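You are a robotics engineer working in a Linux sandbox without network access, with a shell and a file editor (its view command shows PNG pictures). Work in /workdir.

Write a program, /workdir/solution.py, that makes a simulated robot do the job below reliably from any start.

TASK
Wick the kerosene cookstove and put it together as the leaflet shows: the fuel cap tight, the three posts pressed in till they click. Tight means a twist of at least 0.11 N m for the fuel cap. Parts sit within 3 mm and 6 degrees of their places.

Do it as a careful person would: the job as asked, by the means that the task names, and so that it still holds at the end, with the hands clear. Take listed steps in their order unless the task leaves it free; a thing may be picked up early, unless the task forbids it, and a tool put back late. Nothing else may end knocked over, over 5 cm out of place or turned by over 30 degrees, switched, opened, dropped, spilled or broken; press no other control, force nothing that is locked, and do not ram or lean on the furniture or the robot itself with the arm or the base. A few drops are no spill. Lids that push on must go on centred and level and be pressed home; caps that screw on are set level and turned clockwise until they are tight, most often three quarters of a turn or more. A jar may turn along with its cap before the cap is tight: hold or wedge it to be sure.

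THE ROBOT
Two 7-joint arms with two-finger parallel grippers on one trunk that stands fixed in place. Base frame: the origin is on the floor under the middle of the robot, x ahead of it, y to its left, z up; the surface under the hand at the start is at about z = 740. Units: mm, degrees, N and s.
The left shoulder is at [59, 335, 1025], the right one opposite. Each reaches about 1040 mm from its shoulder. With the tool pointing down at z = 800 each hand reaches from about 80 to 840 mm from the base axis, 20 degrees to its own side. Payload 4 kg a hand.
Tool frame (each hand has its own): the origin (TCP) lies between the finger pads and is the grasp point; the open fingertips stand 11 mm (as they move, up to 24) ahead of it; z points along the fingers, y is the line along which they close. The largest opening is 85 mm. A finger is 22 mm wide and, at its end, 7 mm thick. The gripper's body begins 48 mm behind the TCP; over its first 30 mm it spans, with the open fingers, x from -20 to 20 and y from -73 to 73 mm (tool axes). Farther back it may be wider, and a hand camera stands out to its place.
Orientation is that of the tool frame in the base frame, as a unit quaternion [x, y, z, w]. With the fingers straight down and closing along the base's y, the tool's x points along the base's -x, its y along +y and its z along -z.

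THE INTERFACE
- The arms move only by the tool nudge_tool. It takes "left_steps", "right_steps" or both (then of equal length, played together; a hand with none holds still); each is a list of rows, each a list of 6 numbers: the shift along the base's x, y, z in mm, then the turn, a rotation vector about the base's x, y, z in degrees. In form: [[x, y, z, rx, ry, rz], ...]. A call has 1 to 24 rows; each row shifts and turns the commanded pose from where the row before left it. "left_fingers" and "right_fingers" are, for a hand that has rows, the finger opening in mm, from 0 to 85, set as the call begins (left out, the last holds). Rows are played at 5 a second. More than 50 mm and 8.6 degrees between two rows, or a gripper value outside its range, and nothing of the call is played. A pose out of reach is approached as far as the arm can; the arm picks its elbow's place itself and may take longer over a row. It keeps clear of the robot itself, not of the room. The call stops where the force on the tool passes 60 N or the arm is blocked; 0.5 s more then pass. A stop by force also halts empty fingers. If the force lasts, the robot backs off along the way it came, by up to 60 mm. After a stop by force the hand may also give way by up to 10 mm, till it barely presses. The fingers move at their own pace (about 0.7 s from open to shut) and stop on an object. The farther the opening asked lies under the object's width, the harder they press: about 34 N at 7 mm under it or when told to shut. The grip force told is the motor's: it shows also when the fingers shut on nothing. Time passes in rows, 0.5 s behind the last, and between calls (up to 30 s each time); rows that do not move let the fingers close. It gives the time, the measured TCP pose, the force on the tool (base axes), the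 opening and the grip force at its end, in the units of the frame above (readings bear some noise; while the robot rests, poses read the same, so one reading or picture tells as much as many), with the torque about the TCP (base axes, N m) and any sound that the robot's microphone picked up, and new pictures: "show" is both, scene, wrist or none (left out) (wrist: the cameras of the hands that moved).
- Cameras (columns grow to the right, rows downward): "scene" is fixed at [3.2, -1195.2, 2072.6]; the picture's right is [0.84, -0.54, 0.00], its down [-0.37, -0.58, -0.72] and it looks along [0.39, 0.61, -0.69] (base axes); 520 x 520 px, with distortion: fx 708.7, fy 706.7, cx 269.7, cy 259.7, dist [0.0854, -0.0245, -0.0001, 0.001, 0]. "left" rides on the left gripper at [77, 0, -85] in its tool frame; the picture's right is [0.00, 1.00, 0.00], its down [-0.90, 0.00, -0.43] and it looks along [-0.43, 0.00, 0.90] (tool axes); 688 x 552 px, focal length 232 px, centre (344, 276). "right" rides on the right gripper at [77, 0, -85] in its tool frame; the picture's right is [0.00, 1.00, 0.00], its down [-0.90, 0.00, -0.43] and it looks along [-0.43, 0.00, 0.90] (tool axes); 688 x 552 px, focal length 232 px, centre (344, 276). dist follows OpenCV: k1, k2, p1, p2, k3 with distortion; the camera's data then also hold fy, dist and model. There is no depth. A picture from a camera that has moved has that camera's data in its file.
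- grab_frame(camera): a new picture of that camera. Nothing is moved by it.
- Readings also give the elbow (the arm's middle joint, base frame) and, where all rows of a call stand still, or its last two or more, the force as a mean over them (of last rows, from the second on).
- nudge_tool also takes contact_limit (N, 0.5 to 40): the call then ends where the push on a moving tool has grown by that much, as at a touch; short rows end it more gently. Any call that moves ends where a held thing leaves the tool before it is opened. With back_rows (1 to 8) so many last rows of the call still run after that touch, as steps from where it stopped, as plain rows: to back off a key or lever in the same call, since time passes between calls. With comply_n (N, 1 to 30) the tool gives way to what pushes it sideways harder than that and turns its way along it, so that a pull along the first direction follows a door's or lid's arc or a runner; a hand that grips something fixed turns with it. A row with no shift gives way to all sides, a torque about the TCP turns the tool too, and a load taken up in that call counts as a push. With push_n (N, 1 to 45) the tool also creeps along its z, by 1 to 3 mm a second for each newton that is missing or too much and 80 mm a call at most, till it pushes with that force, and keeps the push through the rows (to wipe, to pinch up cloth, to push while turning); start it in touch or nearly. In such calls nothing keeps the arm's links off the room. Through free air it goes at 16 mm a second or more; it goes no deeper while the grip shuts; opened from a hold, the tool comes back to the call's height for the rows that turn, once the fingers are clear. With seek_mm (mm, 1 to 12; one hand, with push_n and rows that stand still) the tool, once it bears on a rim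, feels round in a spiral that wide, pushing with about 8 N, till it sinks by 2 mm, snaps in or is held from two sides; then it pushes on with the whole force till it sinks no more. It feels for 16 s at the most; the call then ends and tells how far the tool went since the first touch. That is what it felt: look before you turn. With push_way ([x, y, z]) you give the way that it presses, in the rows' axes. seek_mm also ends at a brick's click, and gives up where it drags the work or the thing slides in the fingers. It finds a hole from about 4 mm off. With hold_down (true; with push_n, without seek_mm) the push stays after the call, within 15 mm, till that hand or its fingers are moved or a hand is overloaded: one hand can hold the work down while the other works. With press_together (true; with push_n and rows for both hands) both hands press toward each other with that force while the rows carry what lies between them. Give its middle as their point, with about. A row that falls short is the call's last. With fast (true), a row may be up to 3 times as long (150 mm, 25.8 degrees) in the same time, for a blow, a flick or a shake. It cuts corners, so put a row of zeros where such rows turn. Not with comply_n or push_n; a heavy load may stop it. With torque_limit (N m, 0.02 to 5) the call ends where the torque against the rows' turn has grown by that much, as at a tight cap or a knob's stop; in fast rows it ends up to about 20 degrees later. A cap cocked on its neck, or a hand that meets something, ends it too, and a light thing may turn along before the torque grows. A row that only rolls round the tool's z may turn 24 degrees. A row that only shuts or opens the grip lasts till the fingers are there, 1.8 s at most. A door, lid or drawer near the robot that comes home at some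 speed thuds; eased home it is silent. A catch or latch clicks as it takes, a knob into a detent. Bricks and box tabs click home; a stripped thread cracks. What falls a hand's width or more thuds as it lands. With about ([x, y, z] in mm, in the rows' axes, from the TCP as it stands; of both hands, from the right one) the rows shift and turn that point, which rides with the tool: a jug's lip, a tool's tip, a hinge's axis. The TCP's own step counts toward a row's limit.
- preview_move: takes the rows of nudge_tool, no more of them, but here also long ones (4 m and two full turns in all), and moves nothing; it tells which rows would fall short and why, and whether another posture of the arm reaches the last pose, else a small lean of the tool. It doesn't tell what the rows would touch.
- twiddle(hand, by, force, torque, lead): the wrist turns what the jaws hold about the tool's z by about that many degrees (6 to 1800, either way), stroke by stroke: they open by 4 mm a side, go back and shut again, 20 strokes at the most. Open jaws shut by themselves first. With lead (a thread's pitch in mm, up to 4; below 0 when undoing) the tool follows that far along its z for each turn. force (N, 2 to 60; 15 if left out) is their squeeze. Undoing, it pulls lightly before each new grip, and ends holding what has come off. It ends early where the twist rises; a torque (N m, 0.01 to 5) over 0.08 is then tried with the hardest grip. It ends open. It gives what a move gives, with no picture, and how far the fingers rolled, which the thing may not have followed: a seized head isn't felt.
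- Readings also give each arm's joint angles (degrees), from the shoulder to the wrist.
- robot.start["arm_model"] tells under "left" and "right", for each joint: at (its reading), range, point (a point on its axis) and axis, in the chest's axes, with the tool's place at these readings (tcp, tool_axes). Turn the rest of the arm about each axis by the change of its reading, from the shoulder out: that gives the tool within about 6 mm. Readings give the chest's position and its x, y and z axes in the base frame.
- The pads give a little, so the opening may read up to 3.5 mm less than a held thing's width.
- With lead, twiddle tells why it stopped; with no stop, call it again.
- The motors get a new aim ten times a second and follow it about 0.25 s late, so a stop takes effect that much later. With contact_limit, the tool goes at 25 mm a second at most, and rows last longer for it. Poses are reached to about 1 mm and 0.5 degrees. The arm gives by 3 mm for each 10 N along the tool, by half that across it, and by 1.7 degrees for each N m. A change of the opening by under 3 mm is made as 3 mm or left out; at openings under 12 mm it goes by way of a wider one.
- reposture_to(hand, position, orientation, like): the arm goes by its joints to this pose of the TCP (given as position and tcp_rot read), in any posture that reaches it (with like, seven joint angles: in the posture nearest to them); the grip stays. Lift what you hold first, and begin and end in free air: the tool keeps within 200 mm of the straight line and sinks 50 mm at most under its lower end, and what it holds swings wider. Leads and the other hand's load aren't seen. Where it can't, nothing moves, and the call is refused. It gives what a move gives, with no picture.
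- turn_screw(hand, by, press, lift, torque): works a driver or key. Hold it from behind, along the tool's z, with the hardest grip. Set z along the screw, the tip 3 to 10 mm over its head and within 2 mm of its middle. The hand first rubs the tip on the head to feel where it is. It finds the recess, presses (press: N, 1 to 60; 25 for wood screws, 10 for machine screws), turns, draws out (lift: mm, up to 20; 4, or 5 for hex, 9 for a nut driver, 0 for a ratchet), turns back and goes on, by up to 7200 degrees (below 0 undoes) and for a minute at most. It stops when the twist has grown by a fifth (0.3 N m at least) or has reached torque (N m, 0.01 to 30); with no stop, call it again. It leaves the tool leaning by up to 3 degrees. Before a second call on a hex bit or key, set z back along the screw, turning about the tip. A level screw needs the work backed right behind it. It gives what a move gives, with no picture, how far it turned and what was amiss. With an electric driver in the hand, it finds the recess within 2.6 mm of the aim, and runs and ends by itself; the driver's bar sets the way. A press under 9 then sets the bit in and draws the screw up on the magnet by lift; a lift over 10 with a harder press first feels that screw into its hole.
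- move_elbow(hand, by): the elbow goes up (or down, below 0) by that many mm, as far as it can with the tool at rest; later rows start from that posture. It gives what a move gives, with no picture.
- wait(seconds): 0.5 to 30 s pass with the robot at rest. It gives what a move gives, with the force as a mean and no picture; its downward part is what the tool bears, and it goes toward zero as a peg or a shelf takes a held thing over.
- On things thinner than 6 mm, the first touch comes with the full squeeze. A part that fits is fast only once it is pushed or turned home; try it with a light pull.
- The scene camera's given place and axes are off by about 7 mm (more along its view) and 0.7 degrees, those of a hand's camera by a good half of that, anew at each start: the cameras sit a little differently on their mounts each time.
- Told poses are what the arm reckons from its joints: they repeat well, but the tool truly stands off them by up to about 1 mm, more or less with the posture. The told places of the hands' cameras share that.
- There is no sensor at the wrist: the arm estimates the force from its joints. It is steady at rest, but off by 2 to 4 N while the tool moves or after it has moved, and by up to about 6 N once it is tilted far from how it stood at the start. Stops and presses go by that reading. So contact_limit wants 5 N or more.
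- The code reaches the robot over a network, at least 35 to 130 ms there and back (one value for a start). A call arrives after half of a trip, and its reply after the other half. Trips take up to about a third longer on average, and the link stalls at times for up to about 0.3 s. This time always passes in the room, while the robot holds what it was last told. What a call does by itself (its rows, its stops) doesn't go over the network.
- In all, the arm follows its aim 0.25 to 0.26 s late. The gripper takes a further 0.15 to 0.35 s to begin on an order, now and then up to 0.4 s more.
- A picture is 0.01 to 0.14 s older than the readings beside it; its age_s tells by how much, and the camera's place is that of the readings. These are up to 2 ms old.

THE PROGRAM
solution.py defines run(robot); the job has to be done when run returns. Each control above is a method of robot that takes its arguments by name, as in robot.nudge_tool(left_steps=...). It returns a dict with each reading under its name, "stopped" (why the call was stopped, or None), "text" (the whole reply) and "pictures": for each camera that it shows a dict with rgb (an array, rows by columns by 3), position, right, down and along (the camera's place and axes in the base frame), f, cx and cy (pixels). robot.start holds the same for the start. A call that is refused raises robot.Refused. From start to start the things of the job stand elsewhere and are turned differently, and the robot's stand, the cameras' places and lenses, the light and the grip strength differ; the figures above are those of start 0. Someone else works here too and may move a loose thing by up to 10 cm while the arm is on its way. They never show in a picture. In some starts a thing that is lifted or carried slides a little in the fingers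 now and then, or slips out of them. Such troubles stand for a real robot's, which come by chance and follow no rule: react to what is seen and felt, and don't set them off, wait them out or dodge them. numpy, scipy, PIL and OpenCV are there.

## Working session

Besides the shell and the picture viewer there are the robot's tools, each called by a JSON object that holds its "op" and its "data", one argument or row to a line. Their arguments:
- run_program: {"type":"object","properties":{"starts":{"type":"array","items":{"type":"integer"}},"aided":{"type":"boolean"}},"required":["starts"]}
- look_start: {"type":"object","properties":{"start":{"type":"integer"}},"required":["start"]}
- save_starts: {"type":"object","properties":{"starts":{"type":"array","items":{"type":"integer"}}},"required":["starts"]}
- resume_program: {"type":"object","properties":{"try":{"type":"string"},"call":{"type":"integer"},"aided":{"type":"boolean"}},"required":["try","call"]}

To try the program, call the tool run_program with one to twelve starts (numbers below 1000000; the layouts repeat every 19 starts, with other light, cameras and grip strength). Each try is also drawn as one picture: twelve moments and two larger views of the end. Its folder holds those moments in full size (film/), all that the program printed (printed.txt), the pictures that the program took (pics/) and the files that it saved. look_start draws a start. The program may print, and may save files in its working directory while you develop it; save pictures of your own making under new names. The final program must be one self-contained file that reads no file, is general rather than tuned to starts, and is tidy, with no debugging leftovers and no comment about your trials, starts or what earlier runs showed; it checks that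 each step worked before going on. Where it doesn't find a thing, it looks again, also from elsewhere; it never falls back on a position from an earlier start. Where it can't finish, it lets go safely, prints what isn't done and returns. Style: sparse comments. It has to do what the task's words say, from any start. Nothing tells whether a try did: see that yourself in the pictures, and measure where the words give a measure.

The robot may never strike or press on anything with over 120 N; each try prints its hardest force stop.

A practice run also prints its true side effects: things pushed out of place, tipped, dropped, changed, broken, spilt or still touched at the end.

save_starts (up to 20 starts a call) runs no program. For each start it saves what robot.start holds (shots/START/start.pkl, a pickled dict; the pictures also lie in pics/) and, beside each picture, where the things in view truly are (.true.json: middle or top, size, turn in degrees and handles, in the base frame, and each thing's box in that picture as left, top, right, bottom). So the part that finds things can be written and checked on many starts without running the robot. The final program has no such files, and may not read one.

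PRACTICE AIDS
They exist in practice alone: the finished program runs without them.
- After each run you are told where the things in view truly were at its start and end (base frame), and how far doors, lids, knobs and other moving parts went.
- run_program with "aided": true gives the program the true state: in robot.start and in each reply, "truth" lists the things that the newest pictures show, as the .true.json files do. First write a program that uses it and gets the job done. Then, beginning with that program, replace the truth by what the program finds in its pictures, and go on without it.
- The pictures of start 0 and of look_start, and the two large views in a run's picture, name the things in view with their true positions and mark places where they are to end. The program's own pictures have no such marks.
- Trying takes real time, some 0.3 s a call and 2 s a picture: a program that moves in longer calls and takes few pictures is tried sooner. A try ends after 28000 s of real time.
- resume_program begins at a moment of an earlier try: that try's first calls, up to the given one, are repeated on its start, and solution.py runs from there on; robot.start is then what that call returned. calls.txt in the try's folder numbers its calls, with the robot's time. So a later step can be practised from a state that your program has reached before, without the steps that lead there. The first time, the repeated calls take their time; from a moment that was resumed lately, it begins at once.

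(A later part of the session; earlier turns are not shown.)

```bash
cd /workdir && ls && cat build.sh && wc -l src/*.py && cat src/a_geom.py
```

```text
build.sh
c9.pkl
c9l.pkl
c9r.pkl
fit0.py
fit1.py
geo.py
kin.py
lib0.py
lib1.py
m.py
mont.py
mounts.pkl
off.py
p2.py
pics
prof.py
runs
shots
solution.py
src
start0
t1.py
t2.py
t3.py
t4.py
t5.py
t6.py
tr.py
v
x_survey.py
#!/bin/bash
# build.sh [extra dev files]; no args = final
cd /workdir
if [ $# -eq 0 ]; then cat src/[a-y]_*.py > solution.py; else cat src/[a-y]_*.py src/z_dev.py $(for f in "$@"; do [ -f $f ] && echo $f; done) > solution.py; fi
python -c "import ast;ast.parse(open('solution.py').read())" && wc -l solution.py
  252 src/a_geom.py
  191 src/b_view.py
  141 src/c_find.py
  145 src/d_arm.py
   77 src/e_bench.py
   26 src/z_dev.py
  832 total
"""Wicks and assembles the kerosene cookstove in the leaflet's order. Units: mm, degrees, N."""
from collections import namedtuple
from functools import cached_property

import cv2
import numpy as np
from scipy.ndimage import gaussian_filter1d
from scipy.spatial import cKDTree
from scipy.spatial.transform import Rotation

X, Y, UP = np.eye(3)
SIDES = ("left", "right")


class Trouble(Exception):
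    """A step did not come off."""


# ---------------------------------------------------------------- geometry

def norm(v):
    return np.linalg.norm(v, axis=-1)


def unit(v):
    v = np.asarray(v, float)
    return v / (norm(v)[..., None] + 1e-12)


def turn(rotvec):
    return cv2.Rodrigues(np.radians(np.asarray(rotvec, float)))[0]


def rotvec(R):
    return np.degrees(Rotation.from_matrix(R).as_rotvec())


def polar(radius, angle, z=0.0):
    a = np.radians(angle)
    return np.stack(np.broadcast_arrays(radius * np.cos(a), radius * np.sin(a), z), -1)


def bearing(v):
    return np.degrees(np.arctan2(v[1], v[0]))


def angle(a, b):
    return np.degrees(np.arccos(np.clip(unit(a) @ unit(b), -1, 1)))


def grid(low, high, cell):
    return np.stack(np.meshgrid(*(np.arange(a, b + 1e-6, cell) for a, b in zip(low, high)), indexing="ij"), -1)


def tool_axes(heading, tilt):
    """Fingers down, leaning by tilt toward heading, with the camera on the upper side."""
    return turn(UP * heading) @ turn(-Y * tilt) @ np.diag([1.0, -1.0, -1.0])


class Pose:
    def __init__(self, p=(0, 0, 0), R=np.eye(3)):
        self.p, self.R = np.array(p, float), R

    def __call__(self, points):
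        return np.asarray(points, float) @ self.R.T + self.p

    def __matmul__(self, other):
        return Pose(self(other.p), self.R @ other.R)

    def __add__(self, shift):
        return Pose(self.p + shift, self.R)

    @property
    def inv(self):
        return Pose(-self.p @ self.R, self.R.T)

    @property
    def axis(self):
        return self.R[:, 2]

    @property
    def tilt(self):
        return angle(self.axis, UP)

    def turned(self, rotation, about):
        Q = turn(rotation)
        return Pose(about + Q @ (self.p - about), Q @ self.R)

    def toward(self, other, share):
        Q = turn(share * rotvec(other.R @ self.R.T))
        return Pose(self.p + share * (other.p - self.p), Q @ self.R)


def spin(degrees):
    return Pose(R=turn(UP * degrees))


def along(foot, axis):
    """A pose with its origin at foot and its z along axis."""
    hinge = np.cross(UP, axis)
    return Pose(foot, turn(angle(axis, UP) * (unit(hinge) if norm(hinge) > 1e-6 else X)))


# ---------------------------------------------------------------- the hand

def tip_reach(opening):
    """How far the fingertips stand ahead of the TCP."""
    return np.sqrt(57.15 ** 2 - (opening / 2 - 4.9) ** 2) - 33.1


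def hand_boxes(opening):
    """The hand as boxes (x0, x1, y0, y1, z0, z1) in the tool frame, fingers first."""
    g, tip = opening / 2, tip_reach(opening)
    finger = [(-11, 11, g, g + 7.5, tip - 38, tip), (-7.5, 7.5, g, g + 13.5, tip - 44, tip - 6.5),
              (-14, 14, g + 1, g + 15, tip - 44, tip - 37)]
    levels = np.linspace(tip - 42, -66 - 0.5 * g, 4)
    inner, outer = np.array([0.85, 0.5, 0.15]) * g, np.linspace(g + 30, 63 + 0.22 * g, 4)
    for k in range(3):
        half = 16 + 2 * k
        finger.append((-half, half, inner[k], max(outer[k:k + 2]), levels[k + 1], levels[k]))
    boxes = [b for x0, x1, y0, y1, z0, z1 in finger
             for b in ((x0, x1, y0, y1, z0, z1), (x0, x1, -y1, -y0, z0, z1))]
    return np.array(boxes + [(-16, 16, -30, 30, -100, -50), (-20, 20, -68, 68, -98, -64),
                             (-58, 40, -40, 40, -145, -82), (40, 104, -20, 20, -128, -76),
                             (-46, 84, -50, 50, -168, -138), (-47, 47, -47, 47, -350, -145)], float)


def box_corners(box):
    return np.stack(np.meshgrid(box[:2], box[2:4], box[4:]), -1).reshape(-1, 3)


# ---------------------------------------------------------------- the parts

def circle(radius, z, centre=(0, 0, 0)):
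    a = np.linspace(0, 360, int(np.clip(radius * 1.6, 14, 64)), endpoint=False)
    return polar(radius, a, z) + centre, polar(1, a + 90)


def line(a, b, spacing=4.0):
    a, b = np.array(a, float), np.array(b, float)
    n = int(np.clip(norm(b - a) / spacing, 3, 16))
    return a + np.outer((np.arange(n) + 0.5) / n, b - a), np.tile(unit(b - a), (n, 1))


def joined(edges):
    return tuple(np.concatenate(column) for column in zip(*edges))


class Shape:
    """A body turned about z from a profile of (radius, z) corners, plus any other edges and bulk."""

    def __init__(self, name, profile, rims=None, edges=(), bulk=()):
        self.name = name
        profile = np.array(profile, float)
        self.faces = list(zip(profile[:-1], profile[1:]))
        self.edges = joined([circle(r, z) for r, z in (profile if rims is None else rims) if r] + list(edges))
        skin = list(bulk)
        for a, b in self.faces:
            for r, z in np.linspace(a, b, int(norm(b - a) / 5) + 2):
                skin.append(polar(r, np.linspace(0, 360, int(r * 1.2) + 4, endpoint=False), z))
        self.skin = np.concatenate(skin)
        self.radius, self.height = profile[:, 0].max(), self.skin[:, 2].max()
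        self.middle = UP * self.height / 2

    def outline(self, eye):
        """Points and tangents of the edges that show from eye, all in the shape's own frame."""
        edges = [self.edges]
        for (r0, z0), (r1, z1) in self.faces:
            if r0 == r1 and z1 - z0 > 9 and norm(eye[:2]) > 1.15 * r0:
                half = np.degrees(np.arccos(r0 / norm(eye[:2])))
                edges += [line(polar(r0, a, z0), polar(r0, a, z1)) for a in bearing(eye) + np.array([half, -half])]
        points, tangents = joined(edges)
        seen = ~self.hides(points, eye)
        return points[seen], tangents[seen]

    def hides(self, points, eye):
        d = eye - points
        near = 1.0 / norm(d)
        hidden = np.zeros(len(points), bool)
        (x, y, z), (dx, dy, dz) = points.T, d.T
        with np.errstate(all="ignore"):
            for (r0, z0), (r1, z1) in self.faces:
                if z0 == z1:
                    t = (z0 - z) / dz
                    r = np.hypot(x + t * dx, y + t * dy)
                    hidden |= (t > near) & (t < 1) & (r > min(r0, r1)) & (r < max(r0, r1))
                    continue
                k = (r1 - r0) / (z1 - z0)
                r = r0 + k * (z - z0)
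                a = dx * dx + dy * dy - (k * dz) ** 2
                b = x * dx + y * dy - r * k * dz
                root = np.sqrt(b * b - a * (x * x + y * y - r * r))
                for t in ((-b - root) / a, (-b + root) / a):
                    hidden |= (t > near) & (t < 1) & (np.abs(z + t * dz - (z0 + z1) / 2) < abs(z1 - z0) / 2)
        return hidden


TABLE_Z, BOARD_Z = 740.0, 752.0
# The stove's frame: its origin lies on the board under the burner, the filler neck toward -x.
TUBES = polar(36, np.arange(8) * 45, 95)
SOCKETS = polar(83, np.arange(3) * 120, 78.3)
NECK = np.array([-90, 0, 85.0])
TANK_TOP, PLATE_TOP, POST_SHOULDER = 60.0, 90.0, 124.0
LUGS = (60, 180, 300)


def pegs(tops, radius):
    return [polar(radius, np.arange(0, 360, 30), -d) + top for top in tops for d in range(0, 20, 4)]


def lug_edges():
    corners = [(38, -3.5, 24), (96, -3.5, 24), (96, 3.5, 24), (38, 3.5, 24), (38, -3.5, 24)]
    return [line(*spin(a)([p, q]), 7) for a in LUGS for p, q in zip(corners, corners[1:])]


def lug_bulk():
    return [spin(a)(grid((38, -3.5, 3), (96, 3.5, 24), 3.5).reshape(-1, 3)) for a in LUGS]


STOVE = Shape("stove", [(112, 8), (112, 50), (104, 60), (43, 60), (43, 87), (62.2, 87), (62.2, 90.2), (56, 90.2),
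                        (53, 95), (50, 95), (48, 90), (26, 90), (21.1, 99.4), (0, 99.4)],
              rims=[(62.2, 90.2), (21.1, 99.4)],
              edges=[circle(r, 0, c) for c in SOCKETS for r in (5.9, 9.5)] + [circle(11.1, 0, NECK)],
              bulk=pegs(SOCKETS, 9.5) + pegs([NECK], 11) + pegs(TUBES, 6.5)
              + [polar(np.arange(60, 125, 4), -60, 74), *pegs([polar(122, -60, 88)], 10)])
CAP = Shape("fuel cap", [(0, 15), (11.5, 15), (11.5, 0), (14.4, 0), (14.4, 18), (0, 18)],
            rims=[(11.5, 0), (14.4, 0), (14.4, 18)])
WICK = Shape("wick", [(0, 0), (3, 0), (4, 2.5), (4, 55.5), (3, 58), (0, 58)], rims=[(3.4, 0.5), (3.4, 57.5)])
NARROW = Shape("narrow flame sleeve", [(26, 0), (26, 70)])
SPREADER = Shape("flame spreader", [(0, 0), (22, 0), (25, 7), (29.6, 7), (29.6, 9), (7, 9), (7, 25), (0, 25)],
                 rims=[(22, 0), (29.6, 8.6), (7, 25)])
WIDE = Shape("wide flame sleeve", [(44.5, 0), (44.5, 82)])
CASING = Shape("burner casing", [(56.4, 0), (56.4, 94.3)])
POST = Shape("stove post", [(0, 0), (3.3, 0), (4.5, 3), (4.5, 17), (6.5, 17), (6.5, 124), (3.5, 124), (3.5, 131),
                            (1.8, 136), (0, 136)], rims=[(3.5, 0.5), (6.5, 17), (6.5, 124), (2, 135.5)])
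RING = Shape("pot ring", [(65, 0), (98.5, 0), (98.5, 4), (65, 4), (65, 0)], rims=[(65, 2.3), (98.5, 2.5)],
             edges=lug_edges() + [circle(4.8, 3, c) for c in SOCKETS * (1, 1, 0)], bulk=lug_bulk())
REVERSIBLE = (WICK, NARROW, WIDE, CASING)
HOLDERS = {WICK: Shape("wick holder", [(14, 0), (14, 23), (5.5, 23)]),
           POST: Shape("post holder", [(14, 0), (14, 16), (6, 16)])}
BOARD_HALF, BOARD_AHEAD = np.array([160, 400.0]), 15.0
BOARD_CORNERS = np.c_[BOARD_HALF * [(1, 1), (-1, 1), (-1, -1), (1, -1), (1, 1)], np.zeros(5)]
# The board's bulk takes in the leaflet that leans behind it and the walls beside and behind it.
BOARD = Shape("board", [(1, 0)], edges=[line(a, b) for a, b in zip(BOARD_CORNERS, BOARD_CORNERS[1:])], rims=[],
              bulk=[np.linspace(a, b, 260) for a, b in zip(BOARD_CORNERS, BOARD_CORNERS[1:])]
              + [np.linspace((168, y, -12), (285, y, 260), 30) for y in np.linspace(-212, 212, 44)]
              + [grid(low, high, 25).reshape(-1, 3) for low, high in (((-600, 605, 0), (355, 605, 750)),
                                                                      ((355, -700, 0), (355, 605, 500)))])
STANDS = {WICK: Shape("wick in its holder", [(14, 0), (14, 23), (4, 23), (4, 56), (0, 58)],
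                      rims=[(14, 0), (14, 23), (3.6, 57.5)]),
          POST: Shape("post in its holder", [(14, 0), (14, 16), (6.5, 16), (6.5, 124), (3.5, 124), (3.5, 133), (0, 136)],
                      rims=[(14, 0), (14, 16), (6.5, 124), (3, 134)])}
```

```bash
cd /workdir && cat src/b_view.py src/c_find.py
```

```text
# ---------------------------------------------------------------- pictures

class View:
    """One picture. A hand camera's view has the tool's pose, and a mount that calibration corrects."""

    def __init__(self, picture, arm=None):
        self.rgb, self.arm = picture["rgb"], arm
        self.focal = np.array([picture["f"], picture.get("fy", picture["f"])])
        self.centre = np.array([picture["cx"], picture["cy"]])
        self.dist = picture.get("dist")
        self.told = Pose(picture["position"], np.c_[picture["right"], picture["down"], picture["along"]])
        self.tool, self.opening = (arm.pose, arm.opening) if arm else (None, None)
        self.screens = []

    @property
    def camera(self):
        return self.tool @ self.arm.mount if self.arm else self.told

    def pixels(self, q):
        """Where points given in the camera's frame show."""
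        xy = q[..., :2] / np.maximum(q[..., 2:], 1.0)
        if self.dist is not None:
            r2 = np.minimum((xy ** 2).sum(-1, keepdims=True), 1.0)
            xy = xy * (1 + self.dist[0] * r2 + self.dist[1] * r2 ** 2)
        return xy * self.focal + self.centre

    def project(self, points):
        return self.pixels(self.camera.inv(points))

    @cached_property
    def image(self):
        return cv2.GaussianBlur(self.rgb.astype(np.float32), (0, 0), 0.6)

    @cached_property
    def tones(self):
        """Log red and log blue over green, and log brightness."""
        red, green, blue = np.log(cv2.GaussianBlur(self.rgb.astype(np.float32), (0, 0), 0.9) + 6).transpose(2, 0, 1)
        return np.dstack([red - green, blue - green, (red + green + blue) / 3])

    @cached_property
    def marks(self):
        """How red each pixel is, and how much paler than its surroundings, from 0 to 1."""
        red, blue, light = self.tones.transpose(2, 0, 1)
        pale = cv2.morphologyEx(light.copy(), cv2.MORPH_TOPHAT, np.ones((15, 15), np.uint8))
        return np.clip(np.dstack([(red + 0.7 * np.minimum(blue, 0) - 0.35) / 0.35, (pale - 0.15) / 0.35]), 0, 1)

    @cached_property
    def free(self):
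        """1 where the own gripper is not in the way."""
        mask = np.ones(self.rgb.shape[:2], np.uint8)
        mask[:2] = mask[-2:] = mask[:, :2] = mask[:, -2:] = 0
        if self.arm:
            for box in hand_boxes(self.opening)[:14]:
                corners = self.pixels(self.arm.mount.inv(box_corners(box)))
                cv2.fillConvexPoly(mask, cv2.convexHull(np.rint(corners).astype(np.int32)), 0)
        return cv2.erode(mask, np.ones((3, 3), np.uint8)).astype(np.float32)


def sample(image, uv):
    """The image at any array of pixel places; 0 outside it."""
    flat = np.clip(uv, -9, 2000).reshape(-1, 2).astype(np.float32)
    rows = -(-max(len(flat), 1) // 1024)
    grid = np.resize(flat, (rows, 1024, 2)) if len(flat) else np.zeros((1, 1, 2), np.float32)
    values = cv2.remap(image, grid, None, cv2.INTER_LINEAR)
    return values.reshape((-1,) + image.shape[2:])[:len(flat)].reshape(uv.shape[:-1] + image.shape[2:])


# ---------------------------------------------------------------- fitting shapes to edges

Match = namedtuple("Match", "points normals found weights")


class Fit(namedtuple("Fit", "pose support count")):
    @property
    def evidence(self):
        """Edges found count for the pose, edges missed against it."""
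        return (self.support - 0.3) * self.count


def match_edges(view, shape, seen, reach):
    """Looks for the picture's edge across each point of the shape's outline; seen is its pose to the camera."""
    points, tangents = shape.outline(seen.inv.p)
    q = seen(points)
    uv = view.pixels(q)
    keep = (q[:, 2] > 20) & (sample(view.free, uv) > 0.99)
    for other, pose in view.screens:
        if other is not shape:
            to_other = pose.inv @ view.camera
            keep &= ~other.hides(to_other(q), to_other.p)
    points, uv = points[keep], uv[keep]
    run = unit(view.pixels(seen(points + 0.5 * tangents[keep])) - uv)
    normals = run[:, ::-1] * (1, -1)
    steps = np.arange(-np.ceil(2 * reach) - 6, np.ceil(2 * reach) + 7) / 2
    spots = uv[:, None] + normals[:, None] * steps[:, None]
    strip = sum(sample(view.image, spots + k * run[:, None]) for k in (-1, 0, 1)) / 3
    # Smoothing merges the two sides of a thin rim into one edge.
    slope = gaussian_filter1d(norm(strip[:, 2:] - strip[:, :-2]), 1.5, axis=1, mode="nearest")[:, 4:-4]
    level = gaussian_filter1d(strip.mean(-1), 2, axis=1)[:, 6:-6] + 25
    before, at, after = slope[:, :-2], slope[:, 1:-1], slope[:, 2:]
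    contrast = np.clip((at - 1.8) / level / 0.085, 0, None)
    strength = np.where((at >= before) & (at > after), contrast / np.sqrt(1 + contrast ** 2), 0)
    strength *= sample(view.free, spots[:, 6:-6]) > 0.5
    steps = steps[6:-6]
    best = np.arange(len(uv)), np.argmax(strength * np.exp(-0.5 * (steps / reach) ** 2), 1)
    bend = np.minimum(before[best] - 2 * at[best] + after[best], -1e-6)
    offset = steps[best[1]] + np.clip(0.25 * (before[best] - after[best]) / bend, -0.25, 0.25)
    return Match(points, normals, uv + normals * offset[:, None], strength[best])


def misses(view, match, seen):
    return ((view.pixels(seen(match.points)) - match.found) * match.normals).sum(1)


def solve(layout, spreads, reaches):
    """Finds the parameters for which the (view, shape, pose to camera) terms of layout lie on edges."""
    spreads = np.array(spreads, float)
    x = np.zeros(len(spreads))
    for reach in reaches:
        matches = [match_edges(*term, reach) for term in layout(x)]
        weights = np.concatenate([m.weights for m in matches])

        def residuals(at):
            return np.concatenate([misses(view, m, seen) for (view, _, seen), m in zip(layout(at), matches)])

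        r = residuals(x)
        J = np.stack([(residuals(x + 0.05 * e) - r) / 0.05 for e in np.eye(len(x))], 1)
        step = np.zeros(len(x))
        for scale in (0.7 * reach, 0.4 * reach, 0.3 * reach):
            w = weights / (1 + ((r + J @ step) / scale) ** 2) ** 2 / max(1.0, 0.4 * reach) ** 2
            step = -np.linalg.solve(J.T @ (J * w[:, None]) + np.diag(spreads ** -2), J.T @ (w * r) + x / spreads ** 2)
        x = x + step
    return x


def support(shape, pose, views):
    """The share of the visible outline that lies on edges, and how many of its points are visible."""
    hits = []
    for view in views:
        seen = view.camera.inv @ pose
        match = match_edges(view, shape, seen, 1.5)
        hits.append(match.weights * np.exp(-0.5 * (misses(view, match, seen) / 0.8) ** 2))
    hits = np.concatenate(hits)
    return hits.sum() / (len(hits) + 5), len(hits)


def fit(shape, pose, views, spreads, reaches=(6, 4, 3, 2, 1.5), axes=np.eye(3), about=None):
    """Refines a pose; spreads are the shifts along and the turns about the axes that it may take."""
    spreads = np.array(spreads, float)
    loose = spreads > 0
    about = pose(shape.middle) if about is None else about
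    cameras = [view.camera.inv for view in views]

    def posed(x):
        change = np.zeros(6)
        change[loose] = x
        return pose.turned(axes @ change[3:], about) + axes @ change[:3]

    def layout(x):
        now = posed(x)
        return [(view, shape, camera @ now) for view, camera in zip(views, cameras)]

    best = posed(solve(layout, spreads[loose], reaches))
    return Fit(best, *support(shape, best, views))


def best_fit(shape, poses, views, *arguments, **options):
    return max((fit(shape, pose, views, *arguments, **options) for pose in poses), key=lambda found: found.evidence)


def calibrate(arm, stove, views):
    """Corrects the camera's mount from several views of the stove. Gives the stove's pose."""
    shifts = grid((-12, -12, 0), (12, 12, 0), 6).reshape(-1, 3)
    seems = [best_fit(STOVE, [stove + s for s in shifts], [view], (6, 6, 6, 0, 0, 0), (4, 3, 2, 1.5)).pose.p - stove.p
             for view in views]
    effects = [np.c_[-view.camera.R, X, Y] for view in views]
    rough = np.linalg.lstsq(np.concatenate(effects), np.concatenate(seems), rcond=None)[0]

    def unpack(x):
        return (arm.mount @ Pose(rough[:3] + x[:3], turn(x[3:6])),
                stove @ spin(x[8]) + (*(rough[3:] + x[6:8]), 0))

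    def layout(x):
        mount, place = unpack(x)
        return [(view, STOVE, ((view.tool + shift) @ mount).inv @ place)
                for view, shift in zip(views, x[9:].reshape(-1, 3))]

    spreads = [5] * 3 + [0.5] * 3 + [5] * 3 + [0.15] * 3 * len(views)
    arm.mount, stove = unpack(solve(layout, spreads, (3, 2.5, 2, 1.5, 1.5)))
    return stove


# ---------------------------------------------------------------- finding things

def spot_stove(views):
    """The tank's rough middle: a ring of deep green round something that is not green."""
    cell = 5
    places = grid((250, -550, BOARD_Z + TANK_TOP), (1050, 550, BOARD_Z + TANK_TOP), cell)[:, :, 0]
    radius = norm(grid((-160, -160), (160, 160), cell))
    zones = [((radius > a) & (radius < b)).astype(np.float32) for a, b in ((72, 106), (-1, 45), (135, 160))]
    score = 0
    for view in views:
        uv = view.project(places)
        seen, tones = sample(view.free, uv), sample(view.tones, uv)
        green = -tones[..., 0] - 2 * np.maximum(tones[..., 1] - 0.05, 0)
        if seen.any():
            green = np.clip((green - np.median(green[seen > 0.5]) - 0.12) / 0.2, 0, 1) * seen
            ring, middle, around = (cv2.filter2D(green, -1, zone / zone.sum()) for zone in zones)
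            score = score + (ring - 0.5 * middle - around) / len(views)
    best = np.unravel_index(np.argmax(score), score.shape)
    return places[best] - UP * TANK_TOP, score[best]


def fit_stove(middle, views):
    """The stove's pose near middle, turned whichever way fits best."""
    tries = [Pose(middle) @ spin(yaw) for yaw in range(0, 360, 15)]
    return best_fit(STOVE, tries, views, (9, 9, 6, 0, 0, 9), (7, 5, 3, 2, 1.5))


# The tilts at which a part may come to rest, and the points at which its colour leaves a mark.
RESTS = {CAP: (0, 30, 90, 150, 180), WICK: (90,), NARROW: (0, 16, 90), SPREADER: (0, 25, 150), WIDE: (0, 12, 90),
         CASING: (0, 10, 90), POST: (90,), RING: (0, 180), STANDS[WICK]: (0,), STANDS[POST]: (0,)}
MARKS = {CAP: (0, polar(10, np.arange(0, 360, 45), 9)), WICK: (1, np.outer(np.arange(5, 56, 7), UP)),
         STANDS[WICK]: (1, np.outer(np.arange(33, 56, 5), UP))}


class EdgeMap:
    """The edges and marks of several views laid on level planes; they agree on the plane where they truly lie."""
    CELL, RISE = 2.5, 5.0

    def __init__(self, views, low, high):
        self.views, self.levels = views, {}
        self.places = grid((*low, 0), (*high, 0), self.CELL)[:, :, 0].astype(np.float32)

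    def level(self, k):
        """The cosine and sine of twice each cell's edge angle, scaled by the edge's strength, and the marks."""
        if k not in self.levels:
            z, size = k * self.RISE, self.places.shape[1::-1]
            total, weights = 0, 0.02
            for view in self.views:
                to_camera = view.camera.inv
                plane = np.c_[to_camera.R[:, 1::-1] * self.CELL, to_camera(self.places[0, 0] + UP * z)]
                warp = np.vstack([plane[:2] * view.focal[:, None] + np.outer(view.centre, plane[2]), plane[2]])
                tones, marks, free = (cv2.warpPerspective(image, warp, size, flags=cv2.WARP_INVERSE_MAP + 1)
                                      for image in (view.tones, view.marks, view.free))
                gx, gy = (cv2.Sobel(tones, -1, *order, ksize=1) for order in ((0, 1), (1, 0)))
                xx, yy, xy = (cv2.transform(a * b, np.ones((1, 3))) for a, b in ((gx, gx), (gy, gy), (gx, gy)))
                ray = self.places + np.float32(UP * z - view.camera.p)
                steep = ray[..., 2] ** 2 / np.einsum("ijk,ijk->ij", ray, ray)
                weight = cv2.erode(free, None) * steep ** 2 * (ray @ np.float32(view.camera.axis) > 0)
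                energy = xx + yy + 0.02
                total = total + weight * np.array([(xx - yy) / energy, 2 * xy / energy, *marks.transpose(2, 0, 1)])
                weights = weights + weight
            self.levels[k] = [cv2.GaussianBlur(layer, (0, 0), 0.7) for layer in total / weights]
        return self.levels[k]

    def gather(self, points, mixes):
        """For each cell, the sum over the points shifted there of the layers, mixed as each point asks."""
        total = np.zeros(self.places.shape[:2], np.float32)
        rows, columns = total.shape
        for (i, j, k), mix in zip(np.rint(points / (self.CELL, self.CELL, self.RISE)).astype(int), mixes.tolist()):
            source = np.s_[max(i, 0):rows + min(i, 0), max(j, 0):columns + min(j, 0)]
            target = np.s_[max(-i, 0):rows - max(i, 0), max(-j, 0):columns - max(j, 0)]
            for share, layer in zip(mix, self.level(k)):
                if share:
                    total[target] += share * layer[source]
        return total

    def score(self, shape, rest):
        """How well the shape fits at each cell; rest is its pose over the origin."""
        points, tangents = shape.outline(rest.inv(UP * 5000))
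        every = np.linspace(0, len(points) - 1, min(len(points), 70)).astype(int)
        tx, ty, _ = (tangents[every] @ rest.R.T).T
        score = self.gather(rest(points[every]), np.c_[ty * ty - tx * tx, -2 * tx * ty] / (tx @ tx + ty @ ty + 4))
        if shape in MARKS:
            layer, points = MARKS[shape]
            score = (score + self.gather(rest(points), np.tile(np.eye(4)[2 + layer], (len(points), 1)) / len(points))) / 2
        return score

    def peaks(self, shape, rests, allowed, count):
        """For each of the likeliest places of the shape, its likeliest poses there."""
        scores = np.array([self.score(shape, rest) for rest in rests])
        best = np.where(allowed, scores.max(0), -1)
        for _ in range(count):
            near = norm(self.places - self.places[np.unravel_index(np.argmax(best), best.shape)]) < 16
            local, places = scores[:, near], self.places[near]
            order = sorted(np.argsort(-local.max(1)), key=lambda k: rests[k].tilt % 180 > 1)
            yield [rests[k] + places[np.argmax(local[k])] for k in order[:12] if local[k].max() > 0.6 * local.max()]
            best[near] = -1


def resting(shape, floors):
    """The poses in which the shape may rest, with its middle over the origin."""
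    turns = []
    for tilt in RESTS[shape]:
        if tilt % 180:
            step = 40 if tilt != 90 else 8 if shape in HOLDERS else 15
            turns += [turn(polar(tilt, a)) for a in range(0, 180 if tilt == 90 and shape in REVERSIBLE else 360, step)]
        else:
            turns += [turn(X * tilt) @ turn(UP * a) for a in range(0, 120 if shape is RING else 1, 10)]
    return [Pose(-(R @ shape.middle) * (1, 1, 0) + UP * (floor - (shape.skin @ R[2]).min()), R)
            for R in turns for floor in (floors if abs(R[2, 2]) % 1 < 1e-6 or R[2, 2] < 0 else floors[:1])]


def is_level(pose):
    return abs(pose.axis[2]) > 0.99999


def refit(shape, pose, views, reaches=(4, 3, 2, 1.5, 1.5)):
    """Refines a resting pose: a level one stays level and keeps its height."""
    yaw = 6 if shape is RING else 0
    if is_level(pose):
        return fit(shape, pose, views, (5, 5, 0, 0, 0, yaw), reaches)
    hinge = unit(np.cross(UP, pose.axis))
    axes = np.c_[hinge, np.cross(pose.axis, hinge), pose.axis]
    return fit(shape, pose, views, (5, 3, 4, 8, 8, yaw), reaches, axes)


def colour_fits(shape, pose, views):
    if shape not in MARKS:
        return True
    layer, points = MARKS[shape]
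    return np.mean([sample(view.marks, view.project(pose(points)))[:, layer].mean() for view in views]) > 0.3


def nearest(views, point, count=4):
    """The views that show the point from closest by."""
    def distance(view):
        return norm(view.camera.p - point) / max(sample(view.free, view.project(point[None]))[0], 0.01)

    return sorted(views, key=distance)[:count]
```

```bash
cd /workdir && cat src/d_arm.py src/e_bench.py src/z_dev.py x_survey.py off.py t6.py
```

```text
# ---------------------------------------------------------------- the arms

SHOULDER = np.array([60, -330, 1025.0])
UPPER_ARM, FOREARM, WRIST_TO_TCP = 420.8, 314.3, 309.4
MIRROR = {"left": np.array([1, -1.0, 1]), "right": np.ones(3)}
DOWN = tool_axes(0, 0)


def wrapped(degrees):
    return (degrees + 180) % 360 - 180


def joint_angles(side, tool):
    """The posture with the elbow at its highest, or None out of reach."""
    p, x, z = np.array([tool.p, tool.R[:, 0], tool.axis]) * MIRROR[side]
    wrist = p - WRIST_TO_TCP * z - SHOULDER
    span = norm(wrist)
    if not 270 < span < 722:
        return None
    aim = wrist / span
    cos = (UPPER_ARM ** 2 + span ** 2 - FOREARM ** 2) / (2 * UPPER_ARM * span)
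    upper = aim * cos + unit(UP - aim * aim[2]) * np.sqrt(1 - cos ** 2)
    fore = (wrist - UPPER_ARM * upper) / FOREARM
    hinge, knuckle = unit(np.cross(UP, aim)), unit(np.cross(fore, z))

    def between(a, b, axis):
        return np.degrees(np.arctan2(np.cross(a, b) @ axis, a @ b))

    return np.array([bearing(aim), between(UP, upper, hinge), 0, between(upper, fore, hinge),
                     -between(hinge, knuckle, fore), between(fore, z, knuckle), -between(np.cross(z, knuckle), x, z)])


def strain(side, tool):
    """0 for an easy posture, about 1 near a limit or a singularity, infinite beyond."""
    q = joint_angles(side, tool)
    if q is None:
        return np.inf
    shares = np.clip([(65 - q[3]) / 38, (q[3] - 115) / 22, (45 - q[5]) / 27, (q[5] - 95) / 17,
                      (abs(q[4]) - 60) / 70, (abs(q[6]) - 70) / 85], 0, None)
    return np.inf if shares.max() > 1 else float(shares @ shares)


class Rig:
    """The robot with its newest readings."""

    def __init__(self, robot):
        self.robot, self.reading = robot, dict(robot.start)
        self.arms = {side: Arm(self, side) for side in SIDES}

    def call(self, name, **arguments):
        reply = getattr(self.robot, name)(**arguments)
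        self.reading.update(reply)
        return reply


class Arm:
    def __init__(self, rig, side):
        self.rig, self.side = rig, side
        self.shoulder = SHOULDER * MIRROR[side]
        self.mount = self.pose.inv @ View(rig.reading["pictures"][side]).told

    def read(self, name):
        return np.array(self.rig.reading[f"{self.side}_{name}"], float)

    @property
    def pose(self):
        return Pose(self.read("position"), Rotation.from_quat(self.read("tcp_rot")).as_matrix())

    @property
    def opening(self):
        return float(self.read("opening"))

    def heading_to(self, point):
        return bearing(point - self.shoulder)

    def view(self):
        return View(self.rig.call("grab_frame", camera=self.side)["pictures"][self.side], self)

    def play(self, rows, fingers=None, **options):
        if fingers is not None:
            options[f"{self.side}_fingers"] = float(np.clip(fingers, 0, 85))
        rows = np.array(rows, float).tolist()
        for k in range(0, len(rows), 24):
            reply = self.rig.call("nudge_tool", **{f"{self.side}_steps": rows[k:k + 24]}, **options)
            if reply["stopped"]:
                break
        return reply

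    def grip(self, opening):
        return self.play([np.zeros(6)], opening)

    def follow(self, *poses, stride=40, **options):
        """Moves in straight lines through the poses."""
        rows, last = [], self.pose
        for pose in poses:
            step = np.r_[pose.p - last.p, rotvec(pose.R @ last.R.T)]
            count = int(max(norm(step[:3]) / stride, norm(step[3:]) / 7.5)) + 1
            rows += [step / count] * count
            last = pose
        return self.play(rows, **options)

    def at(self, pose, distance, degrees):
        return norm(self.pose.p - pose.p) < distance and norm(rotvec(pose.R @ self.pose.R.T)) < degrees

    def settle(self, pose):
        for _ in range(3):
            if self.at(pose, 0.35, 0.15):
                break
            self.follow(pose)

    def arc(self, goal):
        """Poses on the straight way to goal, rolling the way round that the last joint allows."""
        def split(tool):
            swing = rotvec(along(tool.p, -tool.axis).R)
            return swing, bearing(turn(-swing) @ tool.R[:, 0])

        start, sign = self.pose, MIRROR[self.side][1]
        (swing0, roll0), (swing1, roll1) = split(start), split(goal)
        near0 = self.heading_to(start.p) + sign * self.read("joint angles")[6]
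        near1 = self.heading_to(goal.p) + sign * joint_angles(self.side, goal)[6]
        roll0, roll1 = near0 + wrapped(roll0 - near0), near1 + wrapped(roll1 - near1)
        count = int(max(norm(goal.p - start.p) / 38, np.hypot(norm(swing1 - swing0), roll1 - roll0) / 7)) + 1
        return [Pose(start.p + s * (goal.p - start.p),
                     turn(swing0 + s * (swing1 - swing0)) @ turn(UP * (roll0 + s * (roll1 - roll0))) @ DOWN)
                for s in np.arange(1, count + 1) / count]

    def raise_elbow(self):
        q = joint_angles(self.side, self.pose)
        if q is not None and SHOULDER[2] + UPPER_ARM * np.cos(np.radians(q[1])) > self.read("elbow")[2] + 12:
            self.rig.call("move_elbow", hand=self.side, by=300)

    def fly(self, goal, fingers=None):
        """Goes to goal through free air and ends in the planned posture."""
        if joint_angles(self.side, goal) is None:
            raise Trouble("a pose is out of reach")
        self.follow(*self.arc(goal), fingers=fingers)
        self.raise_elbow()
        planned = joint_angles(self.side, goal)
        if not self.at(goal, 8, 3) or np.abs(self.read("joint angles") - planned)[[3, 5, 6]].max() > 70:
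            self.rig.call("reposture_to", hand=self.side, position=goal.p.tolist(), like=planned.tolist(),
                          orientation=Rotation.from_matrix(goal.R).as_quat().tolist())
        if not self.at(goal, 8, 3):
            raise Trouble(f"the {self.side} arm did not get where it should")


# ---------------------------------------------------------------- what is where

class Thing:
    def __init__(self, shape, pose, views=()):
        self.shape, self.pose, self.views, self.fitted = shape, pose, list(views), False

    @property
    def middle(self):
        return self.pose(self.shape.middle)

    @property
    def points(self):
        return self.pose(self.shape.skin)


class Bench:
    """The stove, the board and all parts that have been found. A part that is lost or held has no place here."""

    def __init__(self, stove, views):
        self.stove = Thing(STOVE, stove)
        self.board = Thing(BOARD, fit(BOARD, Pose(stove(X * BOARD_AHEAD)), views, (5, 5, 0, 0, 0, 1)).pose)
        self.things = [self.stove]

    def all(self, shape, fitted=False):
        return [thing for thing in self.things if thing.shape is shape and thing.fitted == fitted]

    def floor(self, points):
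        on_board = (np.abs(self.board.pose.inv(points)[..., :2]) < BOARD_HALF).all(-1)
        return np.where(on_board, BOARD_Z, TABLE_Z)

    def cloud(self, but=None):
        return np.concatenate([thing.points for thing in self.things + [self.board] if thing is not but])

    def screens(self, point):
        return [(thing.shape, thing.pose) for thing in self.things if norm((thing.middle - point)[:2]) < 170]

    def room(self, places):
        """How far each place lies, in plan, from every thing and from the leaflet and walls."""
        points = self.cloud()
        return cKDTree(points[np.abs(points[:, 2] - BOARD_Z) > 0.01, :2]).query(places[..., :2])[0]

    def rests_freely(self, shape, pose):
        """Whether the pose stands on the floor, outside all known things."""
        points = pose(shape.skin)
        gap = np.percentile(points[:, 2] - self.floor(points), 1)
        others = cKDTree(np.concatenate([thing.points for thing in self.things]))
        return -4 < gap < 7 and np.mean(others.query(points[::3])[0] < 4) < 0.08

    def search(self, shape, count, edges):
        """Adds up to count things of this shape that show in the edge map."""
        floors = (BOARD_Z,) if shape in STANDS.values() else (TABLE_Z, BOARD_Z)
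        allowed = np.kron(self.room(edges.places[::2, ::2]) > 8, np.ones((2, 2), bool))
        allowed = allowed[:edges.places.shape[0], :edges.places.shape[1]]
        found = []
        for poses in edges.peaks(shape, resting(shape, floors), allowed, 2 * count + 2):
            views = nearest(edges.views, poses[0](shape.middle))
            for view in views:
                view.screens = self.screens(poses[0].p)
            fits = [f for f in (refit(shape, pose, views) for pose in poses) if self.rests_freely(shape, f.pose)]
            best = max(fits, key=lambda f: f.evidence + 0.04 * f.count * is_level(f.pose), default=None)
            if best and colour_fits(shape, best.pose, views):
                found.append((best, views))
        found.sort(key=lambda pair: -pair[0].support)
        self.note = [round(f.support, 2) for f, _ in found]
        added = []
        for best, views in found:
            if len(added) < count and best.support > 0.36 and self.rests_freely(shape, best.pose):
                added.append(Thing(shape, best.pose, views))
                self.things.append(added[-1])
        return added

    def search_stands(self, rod, count, edges):
        for stand in self.search(STANDS[rod], count, edges):
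            stand.shape = rod
            self.things.append(Thing(HOLDERS[rod], stand.pose))


import pickle, time
from PIL import Image
_N = [0]
_view, _call = Arm.view, Rig.call
def _devview(self):
    v = _view(self); _N[0] += 1; v.n = _N[0]
    pic = self.rig.reading['pictures'][self.side]
    d = {k: x for k, x in pic.items() if k != 'rgb'}
    d.update(side=self.side, p=v.tool.p, R=v.tool.R, opening=v.opening, mount=(self.mount.p, self.mount.R), truth=self.rig.reading.get('truth'), call=self.rig.__dict__.get('n', 0))
    pickle.dump(d, open(f'v{_N[0]:03d}.pkl', 'wb')); Image.fromarray(v.rgb).save(f'v{_N[0]:03d}.png', compress_level=1)
    log('view', _N[0], self.side)
    return v
def log(*a):
    with open('log.txt', 'a') as f: print(*a, file=f)
def _devcall(self, name, **a):
    t = time.time(); r = _call(self, name, **a); self.n = self.__dict__.get('n', 0) + 1
    h = a.get('hand') or ('left' if 'left_steps' in a else 'right')
    if name not in ('grab_frame',):
        extra = [l[:150] for l in r['text'].split('\n') if not l.startswith(('left_', 'right_', 'chest', 'time', 'left joints', 'right joints'))]
        opts = {k: v for k, v in a.items() if not k.endswith('steps') and k not in ('hand', 'position', 'orientation', 'like')}
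        log(self.n, name[:5], h[0], len(a.get(h + '_steps', [])), opts or '', 't', r.get('time'), f'({time.time() - t:.1f})', r.get(h + '_position'), 'F', r.get(h + '_ft_force'), 'T', r.get(h + '_ft_torque'), 'o', r.get(h + '_opening'), 'q', [int(x) for x in r.get(h + '_joint angles', [])], extra or '')
    return r
Arm.view, Rig.call = _devview, _devcall
def fmt(P): return f'{P.p.round(1)} ax{P.axis.round(3)} yaw{bearing(P.R[:, 0]):.1f}'


def run(robot):
    rig = Rig(robot)
    pictures = robot.start["pictures"]
    first = [View(pictures["scene"])] + [View(pictures[s], rig.arms[s]) for s in SIDES]
    pickle.dump(robot.start, open('start.pkl', 'wb'))
    middle, score = spot_stove(first)
    def park(arm):
        y = middle[1] + (400 if arm.side == "left" else -500)
        arm.fly(Pose((470, y, 1100), tool_axes(0, 12)))
    for arm in rig.arms.values():
        arm.raise_elbow()
    park(rig.arms["right"])
    stove = None
    for side in SIDES:
        arm = rig.arms[side]
        views = []
        for distance, tilt, roll in ((230, 25, 0), (230, 25, 80), (115, 25, 80), (115, 25, -80), (115, 25, 0)):
            target = middle + UP * PLATE_TOP
            tool = Pose(target, tool_axes(arm.heading_to(target), tilt)) @ Pose(-UP * distance) @ spin(roll)
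            arm.fly(tool)
            views.append(arm.view())
            if stove is None:
                middle, score = spot_stove(views)
                found = fit_stove(middle, views)
                stove = Pose((*found.pose.p[:2], BOARD_Z), found.pose.R); middle = stove.p
                log('first', score, fmt(found.pose), found.support)
        m0 = arm.mount
        s = calibrate(arm, stove, views); d = m0.inv @ arm.mount
        print(side, fmt(s), d.p.round(1), rotvec(d.R).round(2), np.round([support(STOVE, s, [v])[0] for v in views], 2))
        sign = -MIRROR[side][1]
        arm.follow(arm.pose + UP * 100)
        for dx, dy, tilt in ((-30, 200, 22), (-30, 400, 22), (-200, 400, 12), (-200, 200, 12)):
            arm.fly(Pose((middle[0] + dx, middle[1] + sign * dy, 1050), tool_axes(0, tilt)))
            arm.view()
        park(arm)
import os,pickle,glob,time
from PIL import Image,ImageDraw
for _f in sorted(glob.glob('/workdir/src/[a-y]_*.py')): exec(compile(open(_f).read(),_f,'exec'))
def load(f): return pickle.load(open(f,'rb'))
M0=Pose((77,0,-85),np.c_[Y,unit([-.903,0,-.43]),unit([-.43,0,.903])])
class FA:
    def __init__(s,side): s.side=side; s.mount=M0
def oldview(f,arm,told=False):
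    p=load(f); st=p['st']; h=arm.side
    arm.pose=Pose(st[h+'_position'],Rotation.from_quat(st[h+'_tcp_rot']).as_matrix()); arm.opening=st[h+'_opening']
    v=View(p,arm)
    if told: v.tool=v.told@M0.inv
    return v
def draw(view,items,box=None,S=3,pad=25,mask=False):
    pts=[]
    for shape,pose in items:
        seen=view.camera.inv@pose; m=match_edges(view,shape,seen,1.5)
        uv=view.pixels(seen(m.points)); ok=m.weights*np.exp(-.5*(misses(view,m,seen)/.8)**2)
        pts+=list(zip(uv,ok))
    if box is None:
        U=np.array([u for u,_ in pts]) if pts else np.array([[300,250],[400,350]]); box=(*np.floor(U.min(0)-pad).astype(int),*np.ceil(U.max(0)+pad).astype(int))
    if S<0: S=-S/max(box[2]-box[0],box[3]-box[1])
    rgb=(255*(view.rgb/255.)**.75).astype(np.uint8)
    if mask: rgb[view.free<.5,2]=140
    im=Image.fromarray(rgb).crop(box); im=im.resize((int(im.width*S),int(im.height*S)),Image.BICUBIC); d=ImageDraw.Draw(im)
    for u,ok in pts:
        x,y=(u+.5-box[:2])*S; d.ellipse([x-1,y-1,x+1,y+1],fill=(0,255,255) if ok>.4 else (255,0,255))
    return im
def cat(ims,f='v/a.png',cols=1):
    rows=[ims[i:i+cols] for i in range(0,len(ims),cols)]
    M=Image.new('RGB',(max(sum(i.width for i in r) for r in rows),sum(max(i.height for i in r) for r in rows))); y=0
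    for r in rows:
        x=0
        for i in r: M.paste(i,(x,y)); x+=i.width
        y+=max(i.height for i in r)
    M.save(f)
def fmt(P): return f'{P.p.round(1)} ax{P.axis.round(3)} yaw{bearing(P.R[:,0]):.1f}'
def views(run,idx=None,mounts=None):
    """recorded views of a run; each arm's mount is the last recorded one"""
    fs=sorted(glob.glob(f'{run}/v[0-9]*.pkl')); D={int(f[-7:-4]):(f,load(f)) for f in fs}; arms={h:FA(h) for h in SIDES}; out={}
    for n,(f,d) in D.items():
        a=arms[d['side']]; a.mount=Pose(*d['mount'])
        if idx is None or n in idx:
            a.pose=Pose(d['p'],d['R']); a.opening=d['opening']; d['rgb']=np.array(Image.open(f[:-4]+'.png')); v=View(d,a); v.truth=d['truth']; v.n=n; out[n]=v
    return out
RUNS=sorted(glob.glob('/workdir/runs/00[89]_start*'),key=lambda r:int(r.split('start')[1])%19)
def survey(run):
    V=views(run); st=load(run+'/start.pkl'); things={}
    for t in st['truth']+[t for v in V.values() for t in v.truth or []]: things[(t['name'],tuple(np.round(np.array(t['centre'])/8)) if t['name'] in('cotton wick','stove post') else 0)]=t
    T=np.r_[np.array([t['centre'] for t in things.values() if 'wick' in t['name']]).min(0)[:2]+(128,-165),752]
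    if not os.path.exists(run+'/cal.pkl'):
        for r in (range(1,6),range(10,15)):
            a=V[r[0]].arm; a.mount=M0; s=calibrate(a,Pose(T)+(2,-2,0),[V[k] for k in r]); print(run[-2:],(s.p-T).round(1)[:2],round(bearing(s.R[:,0]),2),(M0.inv@a.mount).p.round(1),rotvec(M0.R.T@a.mount.R).round(2),np.round([support(STOVE,s,[V[k]])[0] for k in r],2))
        pickle.dump([(V[k].arm.mount.p,V[k].arm.mount.R) for k in (1,10)],open(run+'/cal.pkl','wb'))
    for k,m in zip((1,10),load(run+'/cal.pkl')): V[k].arm.mount=Pose(*m)
    return V,Pose(T),list(things.values())
from off import *
import sys
NAMES={'burner casing':CASING,'pot ring':RING,'wide flame sleeve':WIDE,'narrow flame sleeve':NARROW,'flame spreader':SPREADER,'fuel cap':CAP}
for run in RUNS[int(sys.argv[1])::2]:
    V,S,th=survey(run); W=[V[k] for k in (1,6,7,8,9,10,15,16,17,18)]; t=time.time()
    B=Bench(S,W); E=EdgeMap(W,S.p[:2]+(-330,-600),S.p[:2]+(300,560)); out=[f'b{(B.board.pose.p-S.p)[:2].round(1)} {support(BOARD,B.board.pose,W)[0]:.2f}']
    for n,sh in NAMES.items():
        x=[x for x in th if x['name']==n][0]; f=B.search(sh,1,E)
        if not f: out.append(f'{n} MISSING {B.note}'); continue
        d=f[0].middle-x['centre']; out.append(f"{n[:3]} {x['tilt']}/{f[0].pose.tilt:.0f} d{norm(d[:2]):.1f},{d[2]:.1f} {B.note[0]}/{max(B.note[1:],default=0)}")
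    for sh,n,true in ((WICK,8,[S((-128+48*i,165+48*k,0)) for i in (0,1) for k in range(4)]),(POST,3,[S((-110,-160-60*k,0)) for k in range(3)])):
        B.search_stands(sh,n,E); d=np.array([norm(np.array(true)-f.pose.p).min() for f in B.all(sh)])
        out.append(f"{len(d)} d{d.max():.1f} {B.note[len(d)-1]}/{max(B.note[len(d):],default=0)}")
    print(run[-2:],round(time.time()-t),'|'.join(out))
```

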